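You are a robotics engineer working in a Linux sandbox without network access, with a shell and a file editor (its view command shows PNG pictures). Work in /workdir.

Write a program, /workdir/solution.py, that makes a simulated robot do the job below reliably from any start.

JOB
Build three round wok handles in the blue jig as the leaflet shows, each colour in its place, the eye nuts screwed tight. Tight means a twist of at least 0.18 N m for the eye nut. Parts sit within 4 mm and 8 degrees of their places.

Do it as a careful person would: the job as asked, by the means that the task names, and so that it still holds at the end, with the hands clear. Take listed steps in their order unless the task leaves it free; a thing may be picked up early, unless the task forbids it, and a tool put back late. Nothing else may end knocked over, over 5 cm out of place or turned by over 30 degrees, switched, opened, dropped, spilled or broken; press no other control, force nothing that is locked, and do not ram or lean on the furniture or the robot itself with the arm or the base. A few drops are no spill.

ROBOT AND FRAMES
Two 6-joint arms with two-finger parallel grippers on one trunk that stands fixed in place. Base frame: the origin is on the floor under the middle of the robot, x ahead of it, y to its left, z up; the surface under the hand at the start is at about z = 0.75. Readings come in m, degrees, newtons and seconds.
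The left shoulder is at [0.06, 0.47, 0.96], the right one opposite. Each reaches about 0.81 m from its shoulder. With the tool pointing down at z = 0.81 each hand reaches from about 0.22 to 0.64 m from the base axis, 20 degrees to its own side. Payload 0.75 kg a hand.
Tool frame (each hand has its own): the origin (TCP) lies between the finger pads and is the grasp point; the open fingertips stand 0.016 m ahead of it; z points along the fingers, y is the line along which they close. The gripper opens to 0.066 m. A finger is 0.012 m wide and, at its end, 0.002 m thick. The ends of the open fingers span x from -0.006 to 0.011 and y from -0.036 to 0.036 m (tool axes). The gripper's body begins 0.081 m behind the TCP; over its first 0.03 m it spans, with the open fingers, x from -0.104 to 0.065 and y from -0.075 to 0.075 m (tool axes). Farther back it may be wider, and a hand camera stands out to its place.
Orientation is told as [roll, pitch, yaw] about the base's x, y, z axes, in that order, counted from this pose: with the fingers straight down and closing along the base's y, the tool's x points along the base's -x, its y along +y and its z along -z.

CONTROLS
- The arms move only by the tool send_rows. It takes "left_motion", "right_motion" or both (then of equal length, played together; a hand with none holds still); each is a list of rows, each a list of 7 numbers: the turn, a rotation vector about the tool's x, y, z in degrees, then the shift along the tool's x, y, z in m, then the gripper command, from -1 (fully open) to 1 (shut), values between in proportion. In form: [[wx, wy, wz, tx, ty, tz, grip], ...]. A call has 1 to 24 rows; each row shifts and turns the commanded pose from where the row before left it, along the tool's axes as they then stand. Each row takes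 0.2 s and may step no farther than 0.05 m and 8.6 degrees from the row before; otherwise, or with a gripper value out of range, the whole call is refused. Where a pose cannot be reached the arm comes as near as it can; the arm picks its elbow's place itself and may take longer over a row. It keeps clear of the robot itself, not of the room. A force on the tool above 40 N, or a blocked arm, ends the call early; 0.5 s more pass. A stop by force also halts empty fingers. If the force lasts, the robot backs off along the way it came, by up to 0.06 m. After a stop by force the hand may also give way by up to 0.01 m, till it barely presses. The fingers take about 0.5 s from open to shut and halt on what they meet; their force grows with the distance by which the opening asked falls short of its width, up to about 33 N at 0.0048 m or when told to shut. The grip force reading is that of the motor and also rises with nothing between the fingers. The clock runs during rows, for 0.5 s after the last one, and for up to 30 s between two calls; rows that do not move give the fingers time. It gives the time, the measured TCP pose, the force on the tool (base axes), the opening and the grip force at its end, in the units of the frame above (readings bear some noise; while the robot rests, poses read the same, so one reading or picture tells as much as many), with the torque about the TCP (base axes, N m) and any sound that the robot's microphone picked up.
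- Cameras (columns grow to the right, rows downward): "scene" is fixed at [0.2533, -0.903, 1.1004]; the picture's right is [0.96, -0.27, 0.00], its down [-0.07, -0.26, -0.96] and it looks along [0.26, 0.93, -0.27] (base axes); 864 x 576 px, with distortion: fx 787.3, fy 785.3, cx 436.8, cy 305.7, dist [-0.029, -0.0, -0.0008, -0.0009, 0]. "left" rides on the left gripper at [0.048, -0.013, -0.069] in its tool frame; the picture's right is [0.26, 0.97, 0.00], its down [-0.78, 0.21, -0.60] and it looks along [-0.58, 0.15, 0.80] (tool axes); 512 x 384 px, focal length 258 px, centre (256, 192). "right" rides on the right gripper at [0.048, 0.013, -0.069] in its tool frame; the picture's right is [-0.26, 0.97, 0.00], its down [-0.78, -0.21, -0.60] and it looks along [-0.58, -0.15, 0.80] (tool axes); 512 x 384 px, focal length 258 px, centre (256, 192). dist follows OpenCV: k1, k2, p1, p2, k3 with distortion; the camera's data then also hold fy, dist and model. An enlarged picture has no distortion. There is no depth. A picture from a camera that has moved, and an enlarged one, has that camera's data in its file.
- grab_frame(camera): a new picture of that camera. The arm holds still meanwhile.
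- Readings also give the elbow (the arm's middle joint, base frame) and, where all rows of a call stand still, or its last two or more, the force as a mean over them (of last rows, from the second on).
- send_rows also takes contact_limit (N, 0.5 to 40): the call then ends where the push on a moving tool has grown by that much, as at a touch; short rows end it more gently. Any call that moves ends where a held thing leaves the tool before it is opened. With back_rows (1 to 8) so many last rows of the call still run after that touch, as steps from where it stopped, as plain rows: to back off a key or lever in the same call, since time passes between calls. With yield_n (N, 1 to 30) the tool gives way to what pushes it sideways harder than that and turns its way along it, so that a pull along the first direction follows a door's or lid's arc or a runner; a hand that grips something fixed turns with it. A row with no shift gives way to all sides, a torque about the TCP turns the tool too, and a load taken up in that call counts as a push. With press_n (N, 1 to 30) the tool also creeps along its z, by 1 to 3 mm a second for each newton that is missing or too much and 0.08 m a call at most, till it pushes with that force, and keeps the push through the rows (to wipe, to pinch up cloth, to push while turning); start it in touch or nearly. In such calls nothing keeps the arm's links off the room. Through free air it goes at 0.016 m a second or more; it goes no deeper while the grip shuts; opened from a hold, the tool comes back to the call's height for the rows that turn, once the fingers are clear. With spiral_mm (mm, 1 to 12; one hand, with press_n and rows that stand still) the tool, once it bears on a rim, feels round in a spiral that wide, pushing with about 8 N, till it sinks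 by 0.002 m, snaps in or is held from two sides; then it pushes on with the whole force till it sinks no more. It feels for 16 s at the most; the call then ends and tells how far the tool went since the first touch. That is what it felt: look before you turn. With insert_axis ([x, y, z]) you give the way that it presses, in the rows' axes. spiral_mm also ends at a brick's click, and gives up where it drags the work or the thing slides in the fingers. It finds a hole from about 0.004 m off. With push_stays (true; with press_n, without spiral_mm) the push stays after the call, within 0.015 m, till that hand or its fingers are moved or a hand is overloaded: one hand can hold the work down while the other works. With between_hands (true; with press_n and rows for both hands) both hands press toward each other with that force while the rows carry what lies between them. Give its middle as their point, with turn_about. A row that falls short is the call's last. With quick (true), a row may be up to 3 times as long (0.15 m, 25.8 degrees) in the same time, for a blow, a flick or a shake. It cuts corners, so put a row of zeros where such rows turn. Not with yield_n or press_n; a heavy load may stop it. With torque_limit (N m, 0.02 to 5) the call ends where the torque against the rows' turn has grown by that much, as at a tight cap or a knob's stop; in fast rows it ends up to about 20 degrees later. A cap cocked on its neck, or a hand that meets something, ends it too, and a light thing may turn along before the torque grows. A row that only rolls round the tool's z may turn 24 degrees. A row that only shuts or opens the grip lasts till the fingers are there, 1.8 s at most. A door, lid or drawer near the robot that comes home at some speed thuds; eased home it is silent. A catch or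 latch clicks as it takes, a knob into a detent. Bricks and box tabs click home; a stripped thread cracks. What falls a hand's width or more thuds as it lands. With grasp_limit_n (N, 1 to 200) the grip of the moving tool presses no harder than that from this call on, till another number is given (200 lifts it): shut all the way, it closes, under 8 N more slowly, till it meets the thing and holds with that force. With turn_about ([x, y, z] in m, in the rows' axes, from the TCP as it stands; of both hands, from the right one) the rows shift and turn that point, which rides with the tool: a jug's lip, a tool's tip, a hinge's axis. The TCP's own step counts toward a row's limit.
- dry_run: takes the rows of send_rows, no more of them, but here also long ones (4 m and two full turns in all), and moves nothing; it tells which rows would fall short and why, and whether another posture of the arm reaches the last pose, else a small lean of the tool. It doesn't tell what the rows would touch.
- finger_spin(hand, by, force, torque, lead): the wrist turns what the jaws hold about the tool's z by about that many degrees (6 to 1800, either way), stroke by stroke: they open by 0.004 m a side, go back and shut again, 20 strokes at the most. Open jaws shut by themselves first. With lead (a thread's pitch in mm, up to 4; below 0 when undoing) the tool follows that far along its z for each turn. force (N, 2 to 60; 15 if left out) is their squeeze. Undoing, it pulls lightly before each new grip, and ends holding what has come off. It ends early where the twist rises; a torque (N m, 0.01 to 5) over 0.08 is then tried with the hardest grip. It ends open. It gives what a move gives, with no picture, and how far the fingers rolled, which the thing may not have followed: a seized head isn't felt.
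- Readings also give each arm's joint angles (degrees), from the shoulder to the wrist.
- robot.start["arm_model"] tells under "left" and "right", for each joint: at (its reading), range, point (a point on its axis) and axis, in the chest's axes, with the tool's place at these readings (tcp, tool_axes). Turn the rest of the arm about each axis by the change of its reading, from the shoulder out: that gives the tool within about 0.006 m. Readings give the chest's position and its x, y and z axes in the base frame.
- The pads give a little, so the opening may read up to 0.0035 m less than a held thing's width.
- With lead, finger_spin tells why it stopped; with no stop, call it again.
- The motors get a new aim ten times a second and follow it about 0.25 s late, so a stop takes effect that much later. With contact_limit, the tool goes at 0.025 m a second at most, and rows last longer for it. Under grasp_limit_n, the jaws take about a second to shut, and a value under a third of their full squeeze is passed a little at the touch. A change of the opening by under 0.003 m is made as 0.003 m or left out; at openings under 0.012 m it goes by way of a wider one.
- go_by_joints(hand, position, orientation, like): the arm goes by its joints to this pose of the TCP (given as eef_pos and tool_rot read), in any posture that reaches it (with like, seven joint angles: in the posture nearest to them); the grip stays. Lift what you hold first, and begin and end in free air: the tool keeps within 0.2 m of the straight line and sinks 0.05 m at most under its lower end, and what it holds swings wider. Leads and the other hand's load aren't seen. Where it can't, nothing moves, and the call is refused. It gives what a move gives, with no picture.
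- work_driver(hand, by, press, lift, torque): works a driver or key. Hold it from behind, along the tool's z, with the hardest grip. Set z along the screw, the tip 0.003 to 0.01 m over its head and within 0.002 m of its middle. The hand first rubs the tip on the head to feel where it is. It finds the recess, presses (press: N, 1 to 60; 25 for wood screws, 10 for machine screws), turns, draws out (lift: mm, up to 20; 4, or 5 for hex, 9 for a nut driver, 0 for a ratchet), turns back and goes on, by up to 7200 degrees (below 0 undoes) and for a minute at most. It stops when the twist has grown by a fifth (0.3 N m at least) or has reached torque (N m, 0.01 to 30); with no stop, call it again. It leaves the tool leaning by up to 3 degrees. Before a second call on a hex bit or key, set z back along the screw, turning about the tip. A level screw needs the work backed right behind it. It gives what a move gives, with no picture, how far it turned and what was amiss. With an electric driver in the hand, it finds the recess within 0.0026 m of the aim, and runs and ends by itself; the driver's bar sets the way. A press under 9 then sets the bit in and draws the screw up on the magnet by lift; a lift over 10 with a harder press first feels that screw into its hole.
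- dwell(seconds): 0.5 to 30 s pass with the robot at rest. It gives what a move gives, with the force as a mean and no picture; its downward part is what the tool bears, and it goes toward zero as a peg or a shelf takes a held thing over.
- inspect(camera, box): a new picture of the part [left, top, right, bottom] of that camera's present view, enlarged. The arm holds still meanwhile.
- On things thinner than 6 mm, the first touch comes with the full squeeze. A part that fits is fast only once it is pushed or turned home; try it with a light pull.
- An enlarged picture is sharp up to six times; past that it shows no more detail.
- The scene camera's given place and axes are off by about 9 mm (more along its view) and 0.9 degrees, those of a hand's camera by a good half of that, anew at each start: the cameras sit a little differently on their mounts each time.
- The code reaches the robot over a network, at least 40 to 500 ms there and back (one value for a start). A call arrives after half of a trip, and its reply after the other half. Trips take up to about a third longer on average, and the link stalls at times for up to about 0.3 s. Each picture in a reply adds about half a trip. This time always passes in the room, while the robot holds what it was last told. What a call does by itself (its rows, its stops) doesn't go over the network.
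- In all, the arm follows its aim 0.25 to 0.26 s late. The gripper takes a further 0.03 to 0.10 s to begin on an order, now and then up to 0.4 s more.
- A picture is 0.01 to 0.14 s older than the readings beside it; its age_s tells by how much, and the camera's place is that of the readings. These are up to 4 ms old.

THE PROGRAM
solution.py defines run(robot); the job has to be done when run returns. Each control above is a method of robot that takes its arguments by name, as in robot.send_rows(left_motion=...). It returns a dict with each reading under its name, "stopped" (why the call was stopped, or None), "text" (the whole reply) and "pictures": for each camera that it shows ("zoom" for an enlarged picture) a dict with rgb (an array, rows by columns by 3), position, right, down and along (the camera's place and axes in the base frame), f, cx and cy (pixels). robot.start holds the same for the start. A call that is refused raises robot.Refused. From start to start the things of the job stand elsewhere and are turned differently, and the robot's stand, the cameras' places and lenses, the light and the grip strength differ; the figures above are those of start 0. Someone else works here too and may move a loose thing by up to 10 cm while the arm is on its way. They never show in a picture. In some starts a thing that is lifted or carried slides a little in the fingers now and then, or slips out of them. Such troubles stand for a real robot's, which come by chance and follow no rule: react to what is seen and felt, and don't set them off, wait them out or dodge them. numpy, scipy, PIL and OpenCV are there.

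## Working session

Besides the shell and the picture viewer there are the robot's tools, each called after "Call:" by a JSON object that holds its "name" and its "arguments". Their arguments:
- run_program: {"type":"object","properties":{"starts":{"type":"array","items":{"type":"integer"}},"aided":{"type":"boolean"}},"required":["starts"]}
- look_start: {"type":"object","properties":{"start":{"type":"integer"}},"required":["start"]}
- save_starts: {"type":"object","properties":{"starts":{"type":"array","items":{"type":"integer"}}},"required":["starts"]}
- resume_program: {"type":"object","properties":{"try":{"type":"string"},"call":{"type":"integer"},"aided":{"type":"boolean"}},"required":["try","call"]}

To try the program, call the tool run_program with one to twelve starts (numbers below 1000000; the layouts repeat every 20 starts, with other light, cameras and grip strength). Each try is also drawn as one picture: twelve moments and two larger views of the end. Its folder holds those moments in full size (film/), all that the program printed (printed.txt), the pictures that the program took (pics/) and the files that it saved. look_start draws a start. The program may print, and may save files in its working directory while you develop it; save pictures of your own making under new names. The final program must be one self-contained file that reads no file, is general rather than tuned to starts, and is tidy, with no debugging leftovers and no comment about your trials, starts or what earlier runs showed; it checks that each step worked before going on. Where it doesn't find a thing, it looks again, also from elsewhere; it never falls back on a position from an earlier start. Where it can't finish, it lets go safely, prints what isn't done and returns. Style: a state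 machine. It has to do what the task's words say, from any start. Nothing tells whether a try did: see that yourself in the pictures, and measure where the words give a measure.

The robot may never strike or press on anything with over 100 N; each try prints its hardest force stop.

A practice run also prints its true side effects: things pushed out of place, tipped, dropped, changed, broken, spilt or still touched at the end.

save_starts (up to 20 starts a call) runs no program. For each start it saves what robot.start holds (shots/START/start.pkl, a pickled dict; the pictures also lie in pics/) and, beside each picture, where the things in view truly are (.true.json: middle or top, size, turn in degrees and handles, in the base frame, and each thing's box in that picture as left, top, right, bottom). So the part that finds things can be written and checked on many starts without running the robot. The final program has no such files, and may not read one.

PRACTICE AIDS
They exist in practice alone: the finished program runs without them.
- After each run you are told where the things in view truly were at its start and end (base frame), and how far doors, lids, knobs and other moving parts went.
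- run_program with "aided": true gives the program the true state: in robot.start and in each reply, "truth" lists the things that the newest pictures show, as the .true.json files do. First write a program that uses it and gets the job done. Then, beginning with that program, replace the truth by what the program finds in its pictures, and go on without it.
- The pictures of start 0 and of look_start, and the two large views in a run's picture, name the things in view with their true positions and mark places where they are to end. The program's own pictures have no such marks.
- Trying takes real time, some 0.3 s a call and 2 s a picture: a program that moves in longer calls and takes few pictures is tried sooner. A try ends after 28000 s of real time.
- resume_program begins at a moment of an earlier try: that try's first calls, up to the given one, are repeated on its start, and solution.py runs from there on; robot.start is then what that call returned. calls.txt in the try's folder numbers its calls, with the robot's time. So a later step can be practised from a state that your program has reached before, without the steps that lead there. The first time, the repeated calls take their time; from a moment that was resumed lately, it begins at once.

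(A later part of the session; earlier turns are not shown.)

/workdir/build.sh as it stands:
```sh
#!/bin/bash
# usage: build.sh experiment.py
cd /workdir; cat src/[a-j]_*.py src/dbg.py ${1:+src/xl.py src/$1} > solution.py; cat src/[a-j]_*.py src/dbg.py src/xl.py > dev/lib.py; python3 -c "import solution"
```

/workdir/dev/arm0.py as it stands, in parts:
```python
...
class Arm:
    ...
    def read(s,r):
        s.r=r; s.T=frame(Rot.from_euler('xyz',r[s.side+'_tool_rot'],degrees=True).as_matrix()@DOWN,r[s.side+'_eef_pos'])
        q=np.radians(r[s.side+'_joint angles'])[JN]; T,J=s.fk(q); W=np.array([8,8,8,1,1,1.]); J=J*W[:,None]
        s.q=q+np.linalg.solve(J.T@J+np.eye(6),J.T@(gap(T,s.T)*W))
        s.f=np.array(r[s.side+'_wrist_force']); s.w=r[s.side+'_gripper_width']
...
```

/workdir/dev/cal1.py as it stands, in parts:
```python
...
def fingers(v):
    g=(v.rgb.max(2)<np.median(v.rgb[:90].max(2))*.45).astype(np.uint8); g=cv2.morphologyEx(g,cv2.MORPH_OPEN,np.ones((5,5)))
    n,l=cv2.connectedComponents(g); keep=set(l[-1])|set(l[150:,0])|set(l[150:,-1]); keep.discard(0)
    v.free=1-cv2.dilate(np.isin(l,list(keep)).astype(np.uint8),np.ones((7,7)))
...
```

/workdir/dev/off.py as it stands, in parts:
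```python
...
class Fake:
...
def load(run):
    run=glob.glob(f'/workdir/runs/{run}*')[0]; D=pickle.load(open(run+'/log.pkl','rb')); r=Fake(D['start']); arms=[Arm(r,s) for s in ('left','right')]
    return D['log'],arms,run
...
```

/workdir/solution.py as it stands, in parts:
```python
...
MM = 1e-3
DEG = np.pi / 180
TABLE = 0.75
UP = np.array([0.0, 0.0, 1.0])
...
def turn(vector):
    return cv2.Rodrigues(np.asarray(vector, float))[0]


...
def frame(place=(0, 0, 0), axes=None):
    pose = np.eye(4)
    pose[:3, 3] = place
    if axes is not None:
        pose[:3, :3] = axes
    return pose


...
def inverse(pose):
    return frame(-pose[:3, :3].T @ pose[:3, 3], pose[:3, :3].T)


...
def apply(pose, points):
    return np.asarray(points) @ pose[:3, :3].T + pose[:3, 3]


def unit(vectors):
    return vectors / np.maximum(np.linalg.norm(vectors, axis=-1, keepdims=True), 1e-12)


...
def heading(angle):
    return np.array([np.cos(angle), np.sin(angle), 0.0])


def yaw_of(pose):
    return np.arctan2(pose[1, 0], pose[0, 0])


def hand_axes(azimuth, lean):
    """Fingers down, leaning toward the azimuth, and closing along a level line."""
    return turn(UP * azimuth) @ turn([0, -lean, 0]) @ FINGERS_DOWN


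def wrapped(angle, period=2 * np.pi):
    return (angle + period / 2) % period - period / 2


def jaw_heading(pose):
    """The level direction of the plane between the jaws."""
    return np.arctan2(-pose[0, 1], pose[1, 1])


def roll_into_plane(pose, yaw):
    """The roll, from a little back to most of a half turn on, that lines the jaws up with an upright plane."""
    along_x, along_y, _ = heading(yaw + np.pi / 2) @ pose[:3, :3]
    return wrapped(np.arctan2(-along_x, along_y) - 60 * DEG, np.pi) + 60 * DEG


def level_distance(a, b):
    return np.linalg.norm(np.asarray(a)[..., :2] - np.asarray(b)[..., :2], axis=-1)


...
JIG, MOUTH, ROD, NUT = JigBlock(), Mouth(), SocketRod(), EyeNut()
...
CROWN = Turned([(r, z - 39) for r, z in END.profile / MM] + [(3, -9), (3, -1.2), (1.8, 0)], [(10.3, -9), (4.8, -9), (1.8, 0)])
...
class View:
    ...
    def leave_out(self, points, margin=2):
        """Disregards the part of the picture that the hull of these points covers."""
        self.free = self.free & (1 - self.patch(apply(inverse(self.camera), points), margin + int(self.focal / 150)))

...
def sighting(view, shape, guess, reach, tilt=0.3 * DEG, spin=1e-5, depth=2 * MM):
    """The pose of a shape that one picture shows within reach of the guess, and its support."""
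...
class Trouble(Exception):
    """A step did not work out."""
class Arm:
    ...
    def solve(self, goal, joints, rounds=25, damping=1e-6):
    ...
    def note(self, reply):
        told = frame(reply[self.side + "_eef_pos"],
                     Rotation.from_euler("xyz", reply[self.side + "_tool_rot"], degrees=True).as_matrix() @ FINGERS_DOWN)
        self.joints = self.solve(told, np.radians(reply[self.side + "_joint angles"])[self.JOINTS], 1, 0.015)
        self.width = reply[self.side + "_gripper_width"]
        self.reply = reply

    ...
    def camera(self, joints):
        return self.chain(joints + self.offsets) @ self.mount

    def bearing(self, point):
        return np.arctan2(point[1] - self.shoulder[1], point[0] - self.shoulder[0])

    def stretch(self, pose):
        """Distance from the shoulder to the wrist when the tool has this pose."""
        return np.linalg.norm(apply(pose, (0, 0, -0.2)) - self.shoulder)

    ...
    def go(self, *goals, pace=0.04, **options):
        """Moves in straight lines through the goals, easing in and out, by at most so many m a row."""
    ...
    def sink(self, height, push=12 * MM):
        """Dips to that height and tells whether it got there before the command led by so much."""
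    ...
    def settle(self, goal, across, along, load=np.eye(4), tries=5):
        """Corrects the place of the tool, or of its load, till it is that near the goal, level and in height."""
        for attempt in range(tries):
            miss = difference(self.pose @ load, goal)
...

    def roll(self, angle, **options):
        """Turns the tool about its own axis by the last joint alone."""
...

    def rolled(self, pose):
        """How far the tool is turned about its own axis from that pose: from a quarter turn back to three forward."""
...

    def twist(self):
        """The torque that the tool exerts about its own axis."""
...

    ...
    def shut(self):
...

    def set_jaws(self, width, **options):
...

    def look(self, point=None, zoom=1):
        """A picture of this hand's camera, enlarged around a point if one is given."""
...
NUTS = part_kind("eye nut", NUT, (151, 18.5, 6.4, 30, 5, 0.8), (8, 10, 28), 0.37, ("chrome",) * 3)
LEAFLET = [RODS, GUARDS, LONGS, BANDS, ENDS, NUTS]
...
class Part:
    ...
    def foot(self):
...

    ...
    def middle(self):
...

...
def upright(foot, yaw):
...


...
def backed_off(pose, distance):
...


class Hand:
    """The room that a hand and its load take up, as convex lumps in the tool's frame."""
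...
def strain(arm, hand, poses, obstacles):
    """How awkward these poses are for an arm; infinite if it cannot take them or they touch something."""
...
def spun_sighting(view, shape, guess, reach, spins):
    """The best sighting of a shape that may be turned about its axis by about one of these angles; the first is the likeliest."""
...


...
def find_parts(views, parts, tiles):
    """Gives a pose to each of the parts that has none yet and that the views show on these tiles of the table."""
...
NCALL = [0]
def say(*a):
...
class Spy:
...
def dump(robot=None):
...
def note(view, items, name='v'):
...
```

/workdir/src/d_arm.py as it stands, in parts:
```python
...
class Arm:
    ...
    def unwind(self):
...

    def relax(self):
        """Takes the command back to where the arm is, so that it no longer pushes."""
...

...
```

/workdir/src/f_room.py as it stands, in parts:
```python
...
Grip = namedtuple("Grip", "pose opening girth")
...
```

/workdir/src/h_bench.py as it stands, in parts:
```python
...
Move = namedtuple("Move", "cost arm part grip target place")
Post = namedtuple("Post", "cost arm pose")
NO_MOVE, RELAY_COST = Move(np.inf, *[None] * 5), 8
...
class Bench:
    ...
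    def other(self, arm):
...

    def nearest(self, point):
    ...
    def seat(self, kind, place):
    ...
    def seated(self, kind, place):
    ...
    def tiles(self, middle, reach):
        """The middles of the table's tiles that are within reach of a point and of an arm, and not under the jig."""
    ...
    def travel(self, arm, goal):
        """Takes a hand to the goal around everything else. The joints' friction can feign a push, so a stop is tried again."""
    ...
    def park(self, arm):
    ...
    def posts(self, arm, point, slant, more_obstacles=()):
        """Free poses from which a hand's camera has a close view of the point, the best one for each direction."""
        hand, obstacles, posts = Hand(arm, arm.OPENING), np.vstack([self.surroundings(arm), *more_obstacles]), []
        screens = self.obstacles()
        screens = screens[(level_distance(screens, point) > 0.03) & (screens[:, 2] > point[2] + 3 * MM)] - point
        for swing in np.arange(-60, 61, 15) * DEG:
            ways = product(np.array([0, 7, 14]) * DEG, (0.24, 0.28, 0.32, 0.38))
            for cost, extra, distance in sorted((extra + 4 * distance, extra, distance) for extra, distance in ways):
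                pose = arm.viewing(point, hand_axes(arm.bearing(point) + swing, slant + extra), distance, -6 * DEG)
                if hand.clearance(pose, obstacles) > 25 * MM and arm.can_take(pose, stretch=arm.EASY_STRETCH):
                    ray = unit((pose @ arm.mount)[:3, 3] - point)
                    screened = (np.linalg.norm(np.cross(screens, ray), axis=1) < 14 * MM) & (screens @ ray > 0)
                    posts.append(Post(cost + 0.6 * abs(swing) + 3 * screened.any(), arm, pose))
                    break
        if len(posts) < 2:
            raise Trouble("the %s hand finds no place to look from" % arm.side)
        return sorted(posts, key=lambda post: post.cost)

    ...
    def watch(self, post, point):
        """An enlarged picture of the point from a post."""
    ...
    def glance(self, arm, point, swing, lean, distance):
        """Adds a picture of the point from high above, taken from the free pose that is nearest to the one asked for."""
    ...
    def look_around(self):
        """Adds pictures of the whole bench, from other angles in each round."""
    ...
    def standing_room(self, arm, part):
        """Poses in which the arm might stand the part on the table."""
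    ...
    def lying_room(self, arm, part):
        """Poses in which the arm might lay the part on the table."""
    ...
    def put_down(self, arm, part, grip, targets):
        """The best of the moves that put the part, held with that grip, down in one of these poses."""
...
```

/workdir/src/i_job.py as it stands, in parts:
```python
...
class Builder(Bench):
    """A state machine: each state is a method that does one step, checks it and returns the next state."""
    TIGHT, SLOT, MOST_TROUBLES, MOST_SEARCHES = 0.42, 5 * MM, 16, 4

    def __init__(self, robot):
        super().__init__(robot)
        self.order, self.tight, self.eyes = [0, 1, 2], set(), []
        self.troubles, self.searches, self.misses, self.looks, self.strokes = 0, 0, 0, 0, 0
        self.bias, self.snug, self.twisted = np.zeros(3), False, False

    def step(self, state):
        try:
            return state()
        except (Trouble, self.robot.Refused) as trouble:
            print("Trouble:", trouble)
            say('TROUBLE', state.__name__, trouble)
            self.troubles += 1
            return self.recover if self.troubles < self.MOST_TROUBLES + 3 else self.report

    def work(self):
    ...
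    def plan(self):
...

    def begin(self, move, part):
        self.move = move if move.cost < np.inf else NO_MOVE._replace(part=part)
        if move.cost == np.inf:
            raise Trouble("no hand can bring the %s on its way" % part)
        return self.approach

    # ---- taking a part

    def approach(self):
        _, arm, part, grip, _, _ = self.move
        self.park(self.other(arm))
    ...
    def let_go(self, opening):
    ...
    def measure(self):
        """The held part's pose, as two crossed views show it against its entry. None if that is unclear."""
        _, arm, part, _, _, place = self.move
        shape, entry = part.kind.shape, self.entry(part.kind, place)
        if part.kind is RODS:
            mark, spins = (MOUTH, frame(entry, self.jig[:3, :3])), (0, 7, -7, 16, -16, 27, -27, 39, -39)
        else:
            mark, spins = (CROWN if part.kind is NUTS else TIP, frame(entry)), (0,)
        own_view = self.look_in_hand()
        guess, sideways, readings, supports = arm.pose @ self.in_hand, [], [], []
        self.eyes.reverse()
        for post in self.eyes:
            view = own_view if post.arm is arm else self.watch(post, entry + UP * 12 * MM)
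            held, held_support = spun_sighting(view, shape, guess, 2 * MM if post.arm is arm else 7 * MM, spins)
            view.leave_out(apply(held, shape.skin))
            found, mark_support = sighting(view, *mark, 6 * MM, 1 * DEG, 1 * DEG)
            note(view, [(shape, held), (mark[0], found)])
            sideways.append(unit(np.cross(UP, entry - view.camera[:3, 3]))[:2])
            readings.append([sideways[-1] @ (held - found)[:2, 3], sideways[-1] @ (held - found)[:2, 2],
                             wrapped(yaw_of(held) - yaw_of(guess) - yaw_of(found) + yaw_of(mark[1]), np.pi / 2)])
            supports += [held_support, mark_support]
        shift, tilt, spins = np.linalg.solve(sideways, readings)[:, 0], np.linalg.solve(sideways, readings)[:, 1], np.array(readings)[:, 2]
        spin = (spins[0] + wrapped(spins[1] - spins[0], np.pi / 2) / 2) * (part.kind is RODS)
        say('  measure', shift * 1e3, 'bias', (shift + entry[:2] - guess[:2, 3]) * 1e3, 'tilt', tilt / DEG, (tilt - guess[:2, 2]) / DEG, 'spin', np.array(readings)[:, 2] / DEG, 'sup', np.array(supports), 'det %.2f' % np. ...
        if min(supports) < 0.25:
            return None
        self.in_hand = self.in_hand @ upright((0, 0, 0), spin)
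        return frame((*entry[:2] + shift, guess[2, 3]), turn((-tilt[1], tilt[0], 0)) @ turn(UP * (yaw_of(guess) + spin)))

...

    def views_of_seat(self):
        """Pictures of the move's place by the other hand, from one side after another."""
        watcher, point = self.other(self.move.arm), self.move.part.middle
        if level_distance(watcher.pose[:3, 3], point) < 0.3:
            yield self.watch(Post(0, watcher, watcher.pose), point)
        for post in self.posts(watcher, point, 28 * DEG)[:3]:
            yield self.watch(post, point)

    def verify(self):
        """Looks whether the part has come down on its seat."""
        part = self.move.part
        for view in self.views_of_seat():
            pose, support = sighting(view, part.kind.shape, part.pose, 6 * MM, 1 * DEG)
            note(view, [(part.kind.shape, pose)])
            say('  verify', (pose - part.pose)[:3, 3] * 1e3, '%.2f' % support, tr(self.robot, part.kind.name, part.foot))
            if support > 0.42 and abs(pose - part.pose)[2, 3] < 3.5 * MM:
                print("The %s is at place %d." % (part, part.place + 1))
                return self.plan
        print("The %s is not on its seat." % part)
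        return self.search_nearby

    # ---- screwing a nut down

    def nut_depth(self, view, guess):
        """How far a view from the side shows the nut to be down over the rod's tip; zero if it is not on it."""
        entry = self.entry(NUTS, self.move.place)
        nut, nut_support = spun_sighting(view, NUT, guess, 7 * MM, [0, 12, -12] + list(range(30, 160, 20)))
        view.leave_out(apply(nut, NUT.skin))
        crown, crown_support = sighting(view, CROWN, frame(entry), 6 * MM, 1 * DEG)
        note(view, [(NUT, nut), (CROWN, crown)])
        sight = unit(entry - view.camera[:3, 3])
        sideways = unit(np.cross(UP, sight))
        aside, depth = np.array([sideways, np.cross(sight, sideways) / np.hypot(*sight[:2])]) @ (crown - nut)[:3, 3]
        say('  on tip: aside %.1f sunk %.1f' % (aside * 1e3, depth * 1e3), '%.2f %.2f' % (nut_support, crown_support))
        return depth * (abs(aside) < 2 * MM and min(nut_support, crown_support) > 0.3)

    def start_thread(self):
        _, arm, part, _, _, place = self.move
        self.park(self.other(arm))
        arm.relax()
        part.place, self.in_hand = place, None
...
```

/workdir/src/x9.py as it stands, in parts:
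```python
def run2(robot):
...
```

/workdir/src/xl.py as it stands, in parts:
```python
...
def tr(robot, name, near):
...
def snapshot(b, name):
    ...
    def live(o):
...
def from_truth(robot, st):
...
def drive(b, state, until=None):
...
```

```bash
cd /workdir && cat src/e_calib.py src/dbg.py src/xl.py src/x9.py src/x12.py dev/off.py dev/t19.py; ls dev runs | head -80
```

```text
# ---------------------------------------------------------------- calibration

MOUNT_DOUBT = np.array([5 * MM] * 3 + [0.4 * DEG] * 3)
OFFSET_DOUBT = np.array([1.5, 1.5, 1.5, 3, 3, 3]) * DEG


def find_mount(arm, views):
    """Sets where the camera truly sits on the hand from its pictures of the fingers, and tells whether that worked."""
    def model(values):
        return [Sight(view, Fingers(view.width), inverse(arm.told_mount @ nudge(values))) for view in views]

    for view in views:
        view.free[:] = 1
    starts = [np.r_[np.array([u, v, 0]) * 5 * MM, 0, 0, 0] for u in (0, -1, 1) for v in (0, -1, 1)]
    best = max((fit_edges(model, MOUNT_DOUBT, start, (14, 10, 8, 6, 4, 3, 2, 1.5, 1, 1)) for start in starts),
               key=lambda fit: np.nanmean(fit.support))
    arm.mount = arm.told_mount @ nudge(best.values)
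    say('  mount', best.values[:3] * 1e3, best.values[3:] / DEG, best.support)
    return np.nanmean(best.support) > 0.6


def jig_in_view(view, guess):
    """The jig's pose in the camera's frame and its support, starting from a rough pose in the base frame."""
    margin, tries = 52, []
    votes = cv2.resize(np.float32(2.0 * view.blue() - view.free), None, fx=0.5, fy=0.5, interpolation=cv2.INTER_AREA)
    for roll in np.arange(-9, 10, 3) * DEG:
        pose = inverse(view.camera) @ guess
        pose = frame(pose[:3, 3], turn(unit(pose[:3, 3]) * roll) @ pose[:3, :3])
        hull = cv2.convexHull(((view.project(apply(pose, JIG.hull())) + margin) / 2).round().astype(np.int32))
        canvas = cv2.fillConvexPoly(np.zeros(np.add(votes.shape, margin), np.float32), hull, 1.0)
        _, overlap, _, spot = cv2.minMaxLoc(cv2.matchTemplate(canvas, votes, cv2.TM_CCORR))
        shift = (margin - 2 * np.array(spot)) * pose[2, 3] / view.focal
        tries.append((overlap, moved(pose, (*shift, 0))))
    rough, best = max(tries, key=lambda entry: entry[0])[1], (None, 0)
    for slide in np.array([0, -10, 10, -20, 20]) * MM:
        fit = fit_edges(lambda values: [Sight(view, JIG, rough @ nudge(values))], [10 * MM] * 3 + [3 * DEG] * 3,
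                        np.eye(6)[1] * slide, (8, 6, 5, 4, 3, 2, 1.5, 1, 1))
        if fit.support[0] > best[1]:
            best = rough @ nudge(fit.values), fit.support[0]
        if best[1] > 0.8:
            break
    return best


def find_jig(views):
    """A rough pose of the jig, its y axis toward the yellow dot, or None."""
    found = []
    for view in views:
        count, labels, stats, _ = cv2.connectedComponentsWithStats(cv2.morphologyEx(view.blue(), cv2.MORPH_CLOSE, np.ones((5, 5))))
        for label in np.flatnonzero(stats[1:, cv2.CC_STAT_AREA] > 1500) + 1:
            points = view.on_level(np.argwhere(labels == label)[::5, ::-1], TABLE + JIG.height / 2)[:, :2]
            variances, directions = np.linalg.eigh(np.cov(points.T))
            if abs(np.sqrt(3 * variances[1]) - JIG.half_y) > 0.025 or variances[0] > 0.03 ** 2:
                continue
            for along in (directions[:, 1], -directions[:, 1]):
                guess = frame((*points.mean(0), TABLE), turn(UP * np.arctan2(-along[0], along[1])))
                pose, support = jig_in_view(view, guess)
                if support > 0.6:
                    pose = view.camera @ pose
                    red, _, blue = view.colour_at(apply(pose, circle(2 * MM, JIG.dot, MM)[0]))
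                    if red > 1.3 * blue:
                        found.append((support, frame((*pose[:2, 3], TABLE), turn(UP * np.arctan2(-pose[0, 1], pose[1, 1])))))
    return max(found, key=lambda entry: entry[0])[1] if found else None


def calibrate(arms, views, rough_jig):
    """Sets each arm's joint offsets from its views of the jig, and returns the jig's pose."""
    def adopt(values):
        for k, arm in enumerate(arms):
            arm.offsets = values[4 + 6 * k:][:6]
        for view in views:
            view.camera = view.arm.camera(view.joints)
        return moved(rough_jig, values[:3]) @ frame(axes=turn(UP * values[3]))

    def misses(scaled):
        jig = adopt(scaled * doubt)
        gaps = [view.pixels(apply(jig, points)) - pixels for view, points, pixels in sighted]
        return np.r_[np.vstack(gaps).ravel() / 2, scaled]

    doubt = np.r_[0.03, 0.03, 0.3 * MM, 5 * DEG, np.tile(OFFSET_DOUBT, len(arms))]
    values = np.zeros(len(doubt))
    for _ in range(2):
        jig, sighted = adopt(values), []
        for view in views:
            if view.shows(view.pixels(apply(jig, JIG.hull()))).sum() >= 4:
                pose, support = jig_in_view(view, jig)
                if support > 0.65:
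                    sighted.append((view, *contour(Sight(view, JIG, pose), 20)[:2]))
        if min(sum(entry[0].arm is arm for entry in sighted) for arm in arms) < 3:
            return None
        values = least_squares(misses, values / doubt, loss="soft_l1", max_nfev=20).x * doubt
        say('  calib', [sum(entry[0].arm is arm for entry in sighted) for arm in arms], values[:3] * 1e3, values[3:] / DEG, 'rms', np.sqrt(np.mean(misses(values / doubt) ** 2)) * 2)
    return adopt(values)




# ======== development only
import pickle, time, sys, os
np.set_printoptions(precision=2, suppress=True, linewidth=200)
LOG = []
_OUT = None
NCALL = [0]
def say(*a):
    global _OUT
    if _OUT is None: _OUT = open('out.txt', 'w')
    _OUT.write('[%d] ' % NCALL[0] + ' '.join(str(x) for x in a) + '\n'); _OUT.flush()
def jpg(rgb): return cv2.imencode('.jpg', np.asarray(rgb), [1, 97, cv2.IMWRITE_JPEG_SAMPLING_FACTOR, cv2.IMWRITE_JPEG_SAMPLING_FACTOR_444])[1]
class Spy:
    def __init__(s, robot): s._r = robot; s.start = robot.start; s.Refused = robot.Refused; s.truth = {}; s.npic = 0; s.dumped = 0
    def __getattr__(s, name):
        f = getattr(s._r, name)
        def call(**kw):
            r = f(**kw); NCALL[0] += 1
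            if r.get('stopped'): say('STOP', name, r['stopped'])
            if r.get('truth'): s.last_truth = r['truth']
            if 'heard' in r['text']: say('HEARD', r['text'].split('heard')[1][:60])
            LOG.append(dict(kind='call', n=NCALL[0], name=name, kw=kw, r={k: v for k, v in r.items() if k != 'pictures'}))
            return r
        return call
_vinit = View.__init__
def _v(self, picture, arm, joints, width):
    _vinit(self, picture, arm, joints, width); self.n = NCALL[0]
    if RECORD: LOG.append(dict(kind='pic', n=NCALL[0], side=arm.side, joints=joints.copy(), width=width, pic={**picture, 'rgb': jpg(picture['rgb'])}, offsets=arm.offsets.copy(), mount=arm.mount.copy()))
RECORD = True
View.__init__ = _v
def dump(robot=None):
    pickle.dump(dict(log=LOG, start={k: v for k, v in robot.start.items()} if robot else None), open('log.pkl', 'wb'))
def draw(view, sights, scale=1, gamma=.7):
    im = cv2.resize((255 * (view.rgb[..., ::-1] / 255.) ** gamma).astype(np.uint8), None, fx=scale, fy=scale, interpolation=cv2.INTER_CUBIC)
    for c in cv2.findContours(view.free, cv2.RETR_LIST, cv2.CHAIN_APPROX_SIMPLE)[0]: cv2.polylines(im, [(c * scale).astype(np.int32)], True, (255, 0, 255), 1)
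    for s in sights:
        if s.view is view:
            for u in contour(s, 5)[1]: cv2.circle(im, tuple(((u + .5) * scale * 16 - 8).round().astype(int).tolist()), 10, (0, 255, 0), -1, cv2.LINE_AA, 4)
    cv2.putText(im, str(getattr(view, 'n', '')), (4, 16), 0, .5, (0, 0, 255), 1)
    return im
def note(view, items, name='v'):
    if RECORD: cv2.imwrite('%04d_%s.jpg' % (view.n, name), draw(view, [Sight(view, s, inverse(view.camera) @ T) for s, T in items]))
import json, glob, traceback
def truth(st):
    T = {}
    for f in glob.glob(f'/workdir/shots/{st%20}/pics/*.true.json'):
        for t in json.load(open(f))['things']: T[t['name'], tuple(t['centre'])] = t
    return list(T.values())
def tr(robot, name, near):
    ts = [t for t in getattr(robot, 'last_truth', []) if name in t['name']]
    ts = sorted(ts, key=lambda t: level_distance(t['centre'], near))
    return [(t['centre'], t['yaw'], t['tilt'], t['foot_top_z']) for t in ts[:1]]
FIRST = 0
def plain(o):
    if isinstance(o, Spy): return ('@robot',)
    if isinstance(o, View): return None
    if isinstance(o, Kind): return ('@kind', o.name)
    if isinstance(o, Move): return ('@move', [plain(x) for x in o])
    if isinstance(o, Post): return ('@post', [plain(x) for x in o])
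    if isinstance(o, (Arm, Part)): return ('@ref', id(o))
    if isinstance(o, list): return [plain(x) for x in o]
    if isinstance(o, dict): return {k: plain(v) for k, v in o.items() if k not in ('pictures', 'truth')}
    return o
STATES = {}
def snapshot(b, name):
    objs = b.arms + b.parts
    import copy
    STATES[NCALL[0]] = copy.deepcopy(dict(state=name, b=plain(b.__dict__), objs={id(o): (type(o).__name__, plain(o.__dict__)) for o in objs}))
    pickle.dump(STATES, open('states.pkl', 'wb'))
def restore(robot, run, call):
    S = pickle.load(open(glob.glob(f'/workdir/runs/{run}*')[0] + '/states.pkl', 'rb'))[call]; NCALL[0] = call
    objs = {i: object.__new__(globals()[t]) for i, (t, d) in S['objs'].items()}
    def live(o):
        if isinstance(o, tuple) and o and isinstance(o[0], str) and o[0][0] == '@':
            return robot if o[0] == '@robot' else next(k for k in LEAFLET if k.name == o[1]) if o[0] == '@kind' else Move(*map(live, o[1])) if o[0] == '@move' else Post(*map(live, o[1])) if o[0] == '@post' else objs[o[1]]
        if isinstance(o, list): return [live(x) for x in o]
        if isinstance(o, dict): return {k: live(v) for k, v in o.items()}
        return o
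    for i, (t, d) in S['objs'].items(): objs[i].__dict__.update(live(d))
    b = object.__new__(Builder); b.__dict__.update(live(S['b']))
    return b, getattr(b, S['state'], None)
def from_truth(robot, st):
    now = robot.start; robot.start = pickle.load(open(f'/workdir/shots/{st}/start.pkl', 'rb')); b = Builder(robot)
    for a in b.arms: a.note(now)
    S = pickle.load(open(f'/workdir/dev/state{st}.pkl', 'rb')); b.jig = S['jig']
    for a, (o, m) in zip(b.arms, S['cal']): a.offsets, a.mount = o, m
    for t in truth(st):
        k = next(k for k in LEAFLET if k.name in t['name']); c = t['name'].split()[0]
        b.parts.append(Part(k, c if c in k.colours else 'steel', upright((*t['centre'][:2], t['foot_top_z'][0]), t['yaw'] * DEG)))
    b.fixtures = np.vstack([apply(b.jig, JIG.skin())] + [circle(.025, p.foot + UP * .016, .008)[0] for p in b.parts if p.kind is RODS]); b.order = [2, 1, 0]
    return b
def drive(b, state, until=None):
    while state is not None:
        snapshot(b, state.__name__); m = b.move
        if state.__name__ == until: break
        if state.__name__ not in ('screw', 'wind_back', 'grasp', 'align', 'insert', 'verify', 'plan', 'carry'):
            say(state.__name__, *((m.arm.side, m.part, 'to', m.place, 'lean %.0f az %.0f cost %.1f' % (m.lean / DEG, m.azimuth / DEG, m.cost), m.part.foot, 't', max(a.reply['clock'] for a in b.arms)) if state.__name__ == 'approach' else ()))
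        try: state = state()
        except (Trouble, b.robot.Refused) as trouble:
            say('TROUBLE', state.__name__, trouble); b.troubles += 1
            state = b.recover if b.troubles <= 6 else None
        if b.robot.dumped < NCALL[0] - 150: dump(b.robot); b.robot.dumped = NCALL[0]
def run(robot):
    robot = Spy(robot)
    try: run2(robot)
    except Exception: say(traceback.format_exc())
    finally: dump(robot)
def from_truth2(robot, st):
    b = Builder(robot); b.jig, poses, b.fixtures, b.order, cal = pickle.load(open(f'/workdir/dev/stock{st}.pkl', 'rb'))
    for p, T in zip(b.parts, poses): p.pose = T
    for a, (o, m) in zip(b.arms, cal): a.offsets, a.mount = o, m
    return b
def run2(robot):
    global FIRST
    FIRST = 60 * (int(robot.start['pictures']['left']['rgb'].sum()) % 2); say('FIRST', FIRST)
    b = Builder(robot); drive(b, b.study_fingers); say('end', b.arms[0].reply['clock'], time.process_time())
def run2(robot):
    b, state = restore(robot, '024_start22', 702); arm = b.move.arm
    b.start_thread()
    for k, w in enumerate((5.5, 5.5, 4.5, 4.5, 6.5, 6.5, 3, 3, 5.5, 4.5)):
        arm.set_jaws(w * MM); p0 = arm.pose; T = []
        for i in range(4):
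            arm.roll((i + 1) * np.pi / 4 - arm.rolled(b.stroke_start)); T.append((arm.twist(), arm.width * 1e3, np.linalg.norm((arm.pose - p0)[:3, 3]) * 1e3))
        say('slot', w, *np.array(T).T); b.strokes += 1; b.wind_back()
    drive(b, b.screw); say('end', b.arms[0].reply['clock'], time.process_time())
import os; os.environ['OMP_NUM_THREADS']=os.environ['OPENBLAS_NUM_THREADS']='1'
import sys; sys.path.insert(0,'/workdir/dev'); sys.path.insert(0,'/workdir')
import lib; from lib import *; import json, glob; from mont import mont
lib.RECORD=False
class Fake:
    def __init__(s,start): s.start=start
def load(run):
    run=glob.glob(f'/workdir/runs/{run}*')[0]; D=pickle.load(open(run+'/log.pkl','rb')); r=Fake(D['start']); arms=[Arm(r,s) for s in ('left','right')]
    return D['log'],arms,run
def mk(l,arms,adopt=False,mask=True):
    a=arms[l['side']=='right']
    if adopt: a.offsets,a.mount=l['offsets'],l['mount']
    v=View({**l['pic'],'rgb':cv2.imdecode(l['pic']['rgb'],1)},a,l['joints'],l['width']); v.n=l['n']
    if mask: v.leave_out_fingers(a.chain(v.joints+a.offsets),v.width)
    return v
def truth(st):
    T={}
    for f in glob.glob(f'/workdir/shots/{st%20}/pics/*.true.json'):
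        for t in json.load(open(f))['things']: T[t['name'],tuple(t['centre'])]=t
    return list(T.values())
def survey(run):
    log,arms,d=load(run); S=pickle.load(open(d+'/states.pkl','rb')); k=[k for k in S if S[k]['state']=='take_stock'][0]
    b,_=restore(Fake(pickle.load(open(d+'/log.pkl','rb'))['start']),run,k)
    b.views=[mk(l,b.arms) for l in log if l['kind']=='pic' and 17<l['n']<=k]
    T={}
    for l in log:
        if l['kind']=='call':
            for t in l['r'].get('truth') or []: T[t['name'],tuple(t['centre'])]=t
    return b,list(T.values())
from off import *
lib.say=lambda *a:None
for st in sys.argv[1:]:
    b=from_truth2(Fake(pickle.load(open(f'/workdir/shots/{st}/start.pkl','rb'))),st); out=[]; t=time.time()
    for k in range(40):
        try:
            if b.plan()==b.finish: break
        except Trouble as e: out.append(str(e)+str([(p.foot,round(p.yaw/DEG)) for p in b.parts if p.place is None and p.kind.name in str(e)])); break
        m=b.move; out.append('%s:%s>%s l%.0f c%.0f'%(m.arm.side[0],m.part.kind.name.split()[1],m.place,m.lean/DEG,m.cost))
        m.part.pose,m.part.place=m.target,m.place
    print('start',st,len(out),' | '.join(o for o in out if not o.endswith(('c0','c1','c2','c3'))),'%.0fs'%(time.time()-t),flush=True)
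dev:
arm0.py
ba0.py
ba1.py
base.py
cal0.pkl
cal1.pkl
cal1.py
cal2.py
cal3.pkl
fing.py
geo0.py
inhand.pkl
jigs.pkl
jigs.py
kin0.py
lib.py
log4.pkl
meta4.pkl
off.py
state1.pkl
state3.pkl
stock0.pkl
stock10.pkl
stock12.pkl
stock13.pkl
stock2.pkl
stock4.pkl
stock5.pkl
stock6.pkl
stock8.pkl
stock9.pkl
t1.py
t10.py
t11.py
t12.py
t13.py
t14.py
t15.py
t16.py
t17.py
t18.py
t19.py
t2.py
t20.py
t21.py
t22.py
t22b.py
t23.py
t24.py
t25.py
t26.py
t27.py
t28.py
t29.py
t3.py
t30.py
t4.py
t5.py
t6.py
t7.py
t8.py
t9.py
vis0.py

runs:
002_start0
003_start0
004_start0
005_start0
005_start1
005_start3
006_start0
007_start1
007_start3
008_start3
009_start3
010_start3
011_start3
012_start3
```

```bash
cd /workdir && python3 - <<'EOF'
import re
p='src/i_job.py'; s=open(p).read()
s=s[:s.index("    def views_of_seat(self):")]
s=s.replace('''        self.bias, self.snug, self.twisted = np.zeros(3), False, False

    def step''','''        self.bias, self.begun, self.snug, self.twisted = np.zeros(3), False, False, False

    def step''')
s=s.replace('''            return self.recover if self.troubles < self.MOST_TROUBLES + 3 else self.report
''','''            if state == self.clear_hands:
                return self.report
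            return self.recover if self.troubles < self.MOST_TROUBLES + 2 * (self.in_hand is not None) else self.clear_hands
''')
s=s.replace('''        shift, tilt, spins = np.linalg.solve(sideways, readings)[:, 0], np.linalg.solve(sideways, readings)[:, 1], np.array(readings)[:, 2]
''','''        (shift, tilt, _), spins = np.linalg.solve(sideways, readings).T, np.array(readings)[:, 2]
''')
s=s.replace('''    def begin(self, move, part):
        self.move = move if move.cost < np.inf else NO_MOVE._replace(part=part)
        if move.cost == np.inf:
            raise Trouble("no hand can bring the %s on its way" % part)
        return self.approach
''','''    def begin(self, move, part):
        if move.cost == np.inf:
            self.lose_track(part, "is out of both hands' reach")
        self.move = move
        return self.approach

    def lose_track(self, part, reason):
        self.move = NO_MOVE._replace(part=part)
        raise Trouble("the %s %s" % (part, reason))
''')
s+='''    def views_of_seat(self):
        """Pictures of the move's place by the other hand, from one side after another."""
        watcher, point = self.other(self.move.arm), self.move.part.middle
        if level_distance(watcher.pose[:3, 3], point) < 0.3 and self.move.part.kind is not NUTS:
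            yield self.watch(Post(0, watcher, watcher.pose), point)
        for post in self.posts(watcher, point, 28 * DEG)[:3]:
            yield self.watch(post, point)

    def verify(self):
        """Looks whether the part has come down on its seat."""
        part = self.move.part
        for view in self.views_of_seat():
            pose, support = sighting(view, part.kind.shape, part.pose, 6 * MM, 1 * DEG)
            note(view, [(part.kind.shape, pose)])
            say('  verify', (pose - part.pose)[:3, 3] * 1e3, '%.2f' % support, tr(self.robot, part.kind.name, part.foot))
            if support > 0.42 and abs(pose - part.pose)[2, 3] < 3.5 * MM:
                print("The %s is at place %d." % (part, part.place + 1))
                return self.plan
        self.lose_track(part, "is not on its seat")

    # ---- screwing a nut down

    def nut_depth(self, view, guess):
        """How far a view from the side shows the nut to be down over the rod's tip; zero if it is not on it."""
        entry = self.entry(NUTS, self.move.place)
        nut, nut_support = spun_sighting(view, NUT, guess, 7 * MM, [0, 12, -12] + list(range(30, 160, 20)))
        view.leave_out(apply(nut, NUT.skin))
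        crown, crown_support = sighting(view, CROWN, frame(entry), 6 * MM, 1 * DEG)
        note(view, [(NUT, nut), (CROWN, crown)])
        sight = unit(entry - view.camera[:3, 3])
        sideways = unit(np.cross(UP, sight))
        aside, depth = np.array([sideways, np.cross(sight, sideways) / np.hypot(*sight[:2])]) @ (crown - nut)[:3, 3]
        say('  on tip: aside %.1f sunk %.1f' % (aside * 1e3, depth * 1e3), '%.2f %.2f' % (nut_support, crown_support))
        return depth * (abs(aside) < 2 * MM and min(nut_support, crown_support) > 0.3)

    def start_thread(self):
        _, arm, part, _, _, place = self.move
        self.park(self.other(arm))
        arm.relax()
        part.place, self.in_hand = place, None
        return self.screw

    def nut_foot(self):
        """Where the strokes so far should have brought the nut's foot."""
        return self.entry(NUTS, self.move.place) - UP * min(3.5 + self.strokes / 2, 9) * MM

    def round_ring(self, axes=None):
        """The tool's pose that has the top of the nut's ring between the pads: with these axes, or at the start of a stroke."""
        axes = (self.move.target @ self.move.grip.pose)[:3, :3] if axes is None else axes
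        return frame(self.nut_foot() + self.bias + UP * (NUT.eye_height + NUT.ring - 1.5 * MM), axes)

    def screw(self):
        """Drives the nut on to the end of a half turn. The fingers barely hold its ring, so that a leaning hand does not drag it."""
        arm = self.move.arm
        arm.set_jaws(self.SLOT)
        stopped = arm.roll(np.pi - arm.rolled(self.round_ring()), torque_limit=0.12)
        say('  stroke', self.strokes, '%.0f %.2f' % (arm.rolled(self.round_ring()) / DEG, arm.twist()), arm.width, (arm.pose - self.round_ring())[:3, 3] * 1e3)
        self.snug = bool(stopped) or arm.twist() > 0.22 or self.strokes > 12
        return self.wind_back

    def wind_back(self):
        """Opens the jaws, turns back, and looks whether the nut has followed the fingers."""
        _, arm, part, _, _, _ = self.move
        self.strokes, expected = self.strokes + 1, jaw_heading(arm.pose) + 5 * DEG
        if self.strokes > self.MOST_STROKES:
            raise Trouble("the %s does not get tight" % part)
        arm.set_jaws(self.ROUND_RING)
        arm.roll(-arm.rolled(self.round_ring()))
        arm.settle(self.round_ring(), 2 * MM, 2.5 * MM)
        guess = upright(self.nut_foot() + self.bias, expected)
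        view = arm.look(apply(guess, UP * 15 * MM), 2)
        pose, support = spun_sighting(view, NUT, guess, 5 * MM, range(0, 180, 15))
        note(view, [(NUT, pose)])
        say('  wound back: lag %.0f phase %.0f %.2f' % (wrapped(yaw_of(pose) - expected, np.pi) / DEG, roll_into_plane(arm.pose, yaw_of(pose)) / DEG, support), (pose - guess)[:3, 3] * 1e3)
        if support < 0.3:
            raise Trouble("the %s is not between the fingers" % part)
        part.pose = upright(self.nut_foot(), yaw_of(pose))
        if self.snug or abs(wrapped(part.yaw - expected, np.pi)) > 25 * DEG:
            return self.face_ring
        if abs(phase := roll_into_plane(arm.pose, part.yaw)) > 15 * DEG:
            arm.roll(phase)
        return self.screw

    def face_ring(self):
        """Leans the hand as nearly in the ring's plane as it can, where a hard grip is true, and takes the ring."""
        _, arm, part, _, _, _ = self.move
        hand, obstacles, options = Hand(arm, self.ROUND_RING), self.obstacles(part), [(np.inf, arm.pose)]
        most = np.arccos(-self.round_ring()[2, 2]) + 9 * DEG
        for swing, lean in product(np.arange(-60, 61, 10) * DEG, np.arange(4 * DEG, most, 4 * DEG)):
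            pose = self.round_ring(hand_axes(arm.bearing(part.foot) + swing, lean))
            pose = pose @ upright((0, 0, 0), wrapped(roll_into_plane(pose, part.yaw), np.pi))
            askew = abs((pose @ upright((0, 0, 0), 10 * DEG))[2, 1])
            options.append((0.3 * strain(arm, hand, [pose], obstacles) + (askew / (6 * DEG)) ** 2 + lean, pose))
        goal = min(options, key=lambda option: option[0])[1]
        say('  face: lean %.0f askew %.0f stretch %.3f' % (np.arccos(-goal[2, 2]) / DEG, goal[2, 1] / DEG, arm.stretch(goal)))
        arm.go(goal, pace=0.02)
        arm.settle(goal, 1.5 * MM, 2 * MM)
        arm.shut()
        return self.tighten

    def tighten(self):
        """Turns the nut on in small steps till the twist is there."""
        _, arm, part, _, target, _ = self.move
        for _ in range(12):
            arm.roll(4 * DEG)
            say('    step', '%.0f %.2f' % (jaw_heading(arm.pose) / DEG, arm.twist()), arm.width, (arm.pose - self.round_ring())[:3, 3] * 1e3)
            if arm.twist() > self.TIGHT:
                part.pose, self.twisted = upright(target[:3, 3], jaw_heading(arm.pose)), True
                return self.leave_nut
        self.snug = arm.twist() > 0.2
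        return self.wind_back

    def leave_nut(self):
        self.let_go(self.ROUND_RING)
        self.move.arm.unwind()
        return self.verify_nut

    def verify_nut(self):
        """Looks from the side whether the nut is on its rod, and whether it is all the way down."""
        _, _, part, _, _, place = self.move
        deepest = 0
        for view in self.views_of_seat():
            deepest = max(deepest, self.nut_depth(view, part.pose))
            if self.twisted and deepest > 7.5 * MM:
                print("The %s at place %d is tight." % (part, place + 1))
                self.tight.add(place)
                return self.plan
            if not self.twisted and deepest > 1.5 * MM:
                break
        if deepest < 1.5 * MM:
            self.lose_track(part, "is not on its rod")
        return self.return_to_nut if self.strokes < self.MOST_STROKES else self.plan

    def return_to_nut(self):
        arm, self.snug, self.twisted = self.move.arm, False, False
        self.park(self.other(arm))
        self.travel(arm, backed_off(self.round_ring(), self.STAND_OFF))
        arm.go(self.round_ring(), pace=0.02)
        return self.wind_back

    # ---- troubles and the end

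    def recover(self):
        """Chooses the way on after a trouble."""
        _, arm, part, _, target, place = self.move
        if self.jig is None:
            return self.study_fingers
        if part is None:
            return self.search_everywhere
        if arm is None:
            return self.search_nearby
        if self.in_hand is not None:
            return self.put_aside
        if place is not None and part.place is None and level_distance(part.foot, target[:3, 3]) < 0.025:
            part.pose, part.place = upright(target[:3, 3], yaw_of(self.jig)), place
        if part.place is not None and part.kind is NUTS:
            return self.leave_nut
        arm.set_jaws(arm.width + 12 * MM)
        self.park(arm)
        return self.search_nearby if part.place is None else self.verify

    def put_aside(self):
        """Chooses where to stand the held part as it now sits in the fingers, so that it can be taken anew."""
        _, arm, part, grip, _, _ = self.move
        self.park(self.other(arm))
        grip = grip._replace(pose=inverse(self.in_hand))
        move = self.put_down(arm, part, grip, self.standing_room(arm, part))
        if move.cost == np.inf and part.kind.repose:
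            move = self.put_down(arm, part, grip, self.lying_room(arm, part))
        if move.cost == np.inf:
            raise Trouble("there is no way to put the %s down" % part)
        self.move = move
        return self.carry

    def search_nearby(self):
        part, spot = self.move.part, np.r_[self.move.part.middle[:2], TABLE]
        part.pose, part.place, self.move, self.views = None, None, NO_MOVE, []
        for arm in (self.other(self.nearest(spot)), self.nearest(spot)):
            self.park(self.other(arm))
            for swing, ahead in ((-35, 0.05), (0, -0.06), (35, 0.05)):
                self.glance(arm, spot + heading(arm.bearing(spot)) * ahead, swing * DEG, -10 * DEG, 0.3)
        find_parts(self.views, self.parts, self.tiles(spot, 0.15), fallen_too=True)
        note(self.views[-1], [])
        say('  truth', tr(self.robot, part.kind.name, spot))
        return self.plan

    def search_everywhere(self):
        """Looks over the whole bench; from the second time on, all loose parts are told apart anew."""
        self.searches, self.move, self.views = self.searches + 1, NO_MOVE, []
        if self.searches > self.MOST_SEARCHES:
            return self.clear_hands
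        self.look_around()
        for part in self.parts:
            if self.searches > 1 and part.place is None:
                part.pose = None
        return self.take_stock

    def clear_hands(self):
        """Lowers a part that is still held till it rests on something, opens the jaws and takes both hands away."""
        _, arm, part, _, _, _ = self.move
        if self.in_hand is not None:
            arm.sink(arm.pose[2, 3] + TABLE - apply(arm.pose @ self.in_hand, part.kind.shape.skin)[:, 2].min(), 4 * MM)
        if arm is not None:
            self.let_go(arm.width + 12 * MM)
        for arm in self.arms:
            self.park(arm)
        return self.report

    def report(self):
        undone = ["%s at place %d" % (kind.name, place + 1) for kind in LEAFLET for place in range(3)
                  if not self.seated(kind, place) or kind is NUTS and place not in self.tight]
        print("Not done: %s." % ", ".join(undone) if undone else "The three handles are built.")
        return None


def run(robot):
    Builder(robot).work()
'''
s=s.replace('''    TIGHT, SLOT, MOST_TROUBLES, MOST_SEARCHES = 0.42, 5 * MM, 16, 4
''','''    TIGHT, SLOT, ROUND_RING = 0.42, 5 * MM, 50 * MM
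    MOST_TROUBLES, MOST_SEARCHES, MOST_STROKES = 16, 4, 28
''')
open(p,'w').write(s)

p='src/h_bench.py'; s=open(p).read()
s=s.replace('''        if len(posts) < 2:
            raise Trouble("the %s hand finds no place to look from" % arm.side)
''','')
open(p,'w').write(s)

p='src/xl.py'; s=open(p).read()
s=s.replace("FIRST = 0\n","")
s=s.replace('''    if isinstance(o, Post): return''','''    if isinstance(o, Grip): return ('@grip', list(o))
    if isinstance(o, Post): return''')
s=s.replace("else Post(*map(live, o[1])) if o[0] == '@post' else objs[o[1]]","else Post(*map(live, o[1])) if o[0] == '@post' else Grip(*o[1]) if o[0] == '@grip' else objs[o[1]]")
s=s[:s.index("def from_truth(robot, st):")]+'''def drive(b, state, until=None):
    while state is not None:
        snapshot(b, state.__name__); m = b.move
        if state.__name__ == until: break
        if state.__name__ not in ('screw', 'wind_back', 'grasp', 'align', 'insert', 'verify', 'plan', 'carry'):
            tool = m.part.pose @ m.grip.pose if state.__name__ == 'approach' else None
            say(state.__name__, *((m.arm.side, m.part, 'to', m.place, 'lean %.0f az %.0f cost %.1f' % (np.arccos(-tool[2, 2]) / DEG, jaw_heading(tool) / DEG, m.cost), m.part.foot, 't', max(a.reply['clock'] for a in b.arms)) if state.__name__ == 'approach' else ()))
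        state = b.step(state)
        if b.robot.dumped < NCALL[0] - 150: dump(b.robot); b.robot.dumped = NCALL[0]
def run(robot):
    robot = Spy(robot)
    try: run2(robot)
    except Exception: say(traceback.format_exc())
    finally: dump(robot)
def from_truth2(robot, st):
    b = Builder(robot); b.jig, poses, b.fixtures, b.order, cal = pickle.load(open(f'/workdir/dev/stock{st}.pkl', 'rb')); b.begun = True
    for p, T in zip(b.parts, poses): p.pose = T
    for a, (o, m) in zip(b.arms, cal): a.offsets, a.mount = o, m
    return b
'''
s=s.replace("b = object.__new__(Builder); b.__dict__.update(live(S['b']))","b = object.__new__(Builder); b.__dict__.update(begun=True, searches=0, twisted=False); b.__dict__.update(live(S['b']))")
s=s.replace("Move(*map(live, o[1])) if o[0] == '@move'","(Move(*map(live, o[1])) if len(o[1]) == 6 else NO_MOVE) if o[0] == '@move'")
open(p,'w').write(s)
open('src/x9.py','w').write('''def run2(robot):
    b = Builder(robot); drive(b, b.study_fingers); say('end', b.arms[0].reply['clock'], time.process_time())
''')
open('final.sh','w').write('''#!/bin/bash
cd /workdir; cat src/[a-j]_*.py | grep -vE '^\\s*(say|note)\\(' > solution.py; python3 -c "import solution"; grep -nE '\\b(say|note|tr)\\(' solution.py | grep -v 'self.note\\|def note'; wc solution.py
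''')
open('dev/t19.py','w').write('''from off import *
lib.say=lambda *a:None
for st in sys.argv[1:]:
    b=from_truth2(Fake(pickle.load(open(f'/workdir/shots/{st}/start.pkl','rb'))),st); out=[]; t=time.time()
    for k in range(40):
        try:
            if b.plan()==b.clear_hands: break
        except Trouble as e: out.append(str(e)+str([(p.foot,round(p.yaw/DEG)) for p in b.parts if p.place is None and p.kind.name in str(e)])); break
        m=b.move; tool=m.part.pose@m.grip.pose; out.append('%s:%s>%s l%.0f c%.0f'%(m.arm.side[0],m.part.kind.name.split()[1],m.place,np.arccos(-tool[2,2])/DEG,m.cost))
        m.part.pose,m.part.place=m.target,m.place
    print('start',st,len(out),' | '.join(o for o in out if not o.endswith(('c0','c1','c2','c3'))),'%.0fs'%(time.time()-t),flush=True)
''')
EOF
chmod +x final.sh; ./final.sh; ./build.sh x9.py && cd dev && (python3 t19.py 0 2 4 5 6 & python3 t19.py 8 9 10 12 13; wait)
```

```text
 1840 11435 91519 solution.py
start 0 22 l:rod>1 l38 c10 | l:guard>None l22 c8 | l:guard>1 l38 c5 | r:grip>2 l46 c4 | r:grip>0 l46 c7 | l:band>None l22 c8 | l:band>1 l38 c4 | r:end>0 l46 c6 | r:nut>1 l28 c4 | r:nut>None l8 c13 103s
start 8 23 l:rod>1 l38 c10 | l:guard>None l22 c8 | l:guard>1 l42 c5 | l:guard>0 l46 c12 | r:grip>0 l50 c8 | l:band>None l22 c8 | l:band>1 l38 c5 | r:end>0 l46 c6 | r:nut>1 l28 c5 | r:nut>None l8 c13 121s
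start 2 22 l:rod>1 l38 c10 | l:guard>None l22 c8 | l:guard>1 l38 c4 | l:guard>0 l38 c10 | r:grip>0 l46 c7 | l:band>None l22 c8 | r:end>0 l46 c6 | r:nut>1 l28 c7 | r:nut>None l8 c14 120s
start 9 22 l:rod>1 l38 c10 | l:guard>None l22 c8 | l:guard>1 l42 c5 | l:guard>0 l34 c8 | r:grip>0 l46 c6 | l:band>None l22 c8 | l:band>1 l38 c4 | r:end>0 l42 c5 | r:nut>1 l28 c5 | r:nut>None l8 c13 115s
start 10 23 l:guard>None l30 c5 | l:rod>1 l38 c10 | l:guard>1 l38 c4 | r:grip>0 l42 c6 | l:band>None l22 c8 | r:end>0 l42 c5 | r:nut>1 l28 c5 | r:nut>None l8 c12 89s
start 4 24 l:guard>None l30 c4 | l:rod>1 l38 c10 | l:guard>None l22 c8 | l:guard>1 l38 c5 | r:grip>0 l46 c6 | l:band>None l18 c8 | r:end>0 l42 c5 | r:nut>1 l28 c5 | r:nut>None l8 c13 126s
start 5 21 l:rod>1 l38 c10 | l:guard>1 l38 c4 | r:grip>0 l42 c5 | l:band>None l22 c8 | l:band>1 l38 c4 | r:end>0 l42 c4 | r:nut>1 l28 c5 | r:nut>None l8 c13 86s
start 12 24 r:band>None l30 c9 | l:rod>0 l38 c10 | l:rod>0 l38 c10 | l:guard>None l22 c8 | l:guard>None l22 c9 | r:grip>2 l42 c4 | l:band>None l22 c8 | r:nut>0 l24 c5 137s
start 6 22 l:band>None l30 c8 | l:rod>1 l34 c10 | l:guard>1 l38 c4 | r:grip>0 l50 c7 | l:band>None l22 c8 | r:end>0 l46 c6 | r:nut>1 l28 c8 | r:nut>None l8 c14 85s
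start 13 24 l:rod>1 l38 c10 | l:guard>None l22 c8 | l:guard>1 l42 c5 | r:grip>0 l42 c6 | l:band>None l22 c8 | l:band>1 l38 c4 | r:end>0 l42 c4 | r:nut>1 l28 c5 | r:nut>None l8 c14 112s
```

```bash
cd /workdir && tail -22 runs/024_start15*/out.txt | cut -c1-200; echo; tail -16 runs/025_start22*/out.txt | cut -c1-200; python3 - <<'EOF'
import pickle,glob
for r in ('024_start15','025_start22','024_start17'):
    S=pickle.load(open(glob.glob(f'/workdir/runs/{r}*')[0]+'/states.pkl','rb')); print(r,[(k,S[k]['state']) for k in sorted(S)][-14:])
EOF
```

```text
[372] TROUBLE take_stock not in sight: black long grip
[372] recover
[372] search_everywhere
[410] take_stock
[410] TROUBLE take_stock not in sight: black long grip
[410] recover
[410] search_everywhere
[448] take_stock
[448] TROUBLE take_stock not in sight: black long grip
[448] recover
[448] search_everywhere
[486] take_stock
[486] TROUBLE take_stock not in sight: black long grip
[486] recover
[486] search_everywhere
[524] take_stock
[524] TROUBLE take_stock not in sight: black long grip
[524] recover
[524] search_everywhere
[562] take_stock
[562] TROUBLE take_stock not in sight: black long grip
[562] end 1259.4 140.223045288

[904] TROUBLE approach the chrome eye nut is not where it was
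[904] recover
[904] search_nearby
[918]   found chrome eye nut [0.32 0.   0.75] 88 0.40
[918]   truth [([0.498, -0.03, 0.927], -159.0, 0, [0.907, 0.947])]
[918] approach left chrome eye nut to 0 lean 24 az 268 cost 2.8 [0.32 0.   0.75] t 1930.3
[922]   standing [1.67 5.41 0.  ] -1.5 0.31 0.19 [([0.498, -0.03, 0.927], -159.0, 0, [0.907, 0.947])]
[922] TROUBLE approach the chrome eye nut is not where it was
[922] recover
[922] search_nearby
[937]   found chrome eye nut [ 0.32 -0.01  0.75] 60 0.40
[937]   truth [([0.498, -0.03, 0.927], -159.0, 0, [0.907, 0.947])]
[937] approach left chrome eye nut to 0 lean 24 az 240 cost 3.8 [ 0.32 -0.01  0.75] t 1980.3
[941]   standing [ 0.6  -4.88  0.  ] 2.5 0.32 0.25 [([0.498, -0.03, 0.927], -159.0, 0, [0.907, 0.947])]
[941] TROUBLE approach the chrome eye nut is not where it was
[941] end 1989.9 20.659429222
024_start15 [(303, 'insert'), (307, 'verify'), (308, 'approach'), (312, 'grasp'), (318, 'carry'), (319, 'recover'), (320, 'search_nearby'), (334, 'search_everywhere'), (372, 'search_everywhere'), (410, 'search_everywhere'), (448, 'search_everywhere'), (486, 'search_everywhere'), (524, 'search_everywhere'), (562, 'take_stock')]
025_start22 [(822, 'grasp'), (831, 'carry'), (834, 'set_down'), (843, 'approach'), (848, 'search_nearby'), (863, 'approach'), (867, 'search_nearby'), (882, 'approach'), (885, 'search_nearby'), (900, 'approach'), (904, 'search_nearby'), (918, 'approach'), (922, 'search_nearby'), (937, 'approach')]
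024_start17 [(810, 'grasp'), (816, 'carry'), (819, 'set_down'), (828, 'approach'), (833, 'search_nearby'), (848, 'approach'), (852, 'search_nearby'), (866, 'approach'), (870, 'search_nearby'), (884, 'approach'), (888, 'search_nearby'), (902, 'approach'), (906, 'search_nearby'), (920, 'approach')]
```

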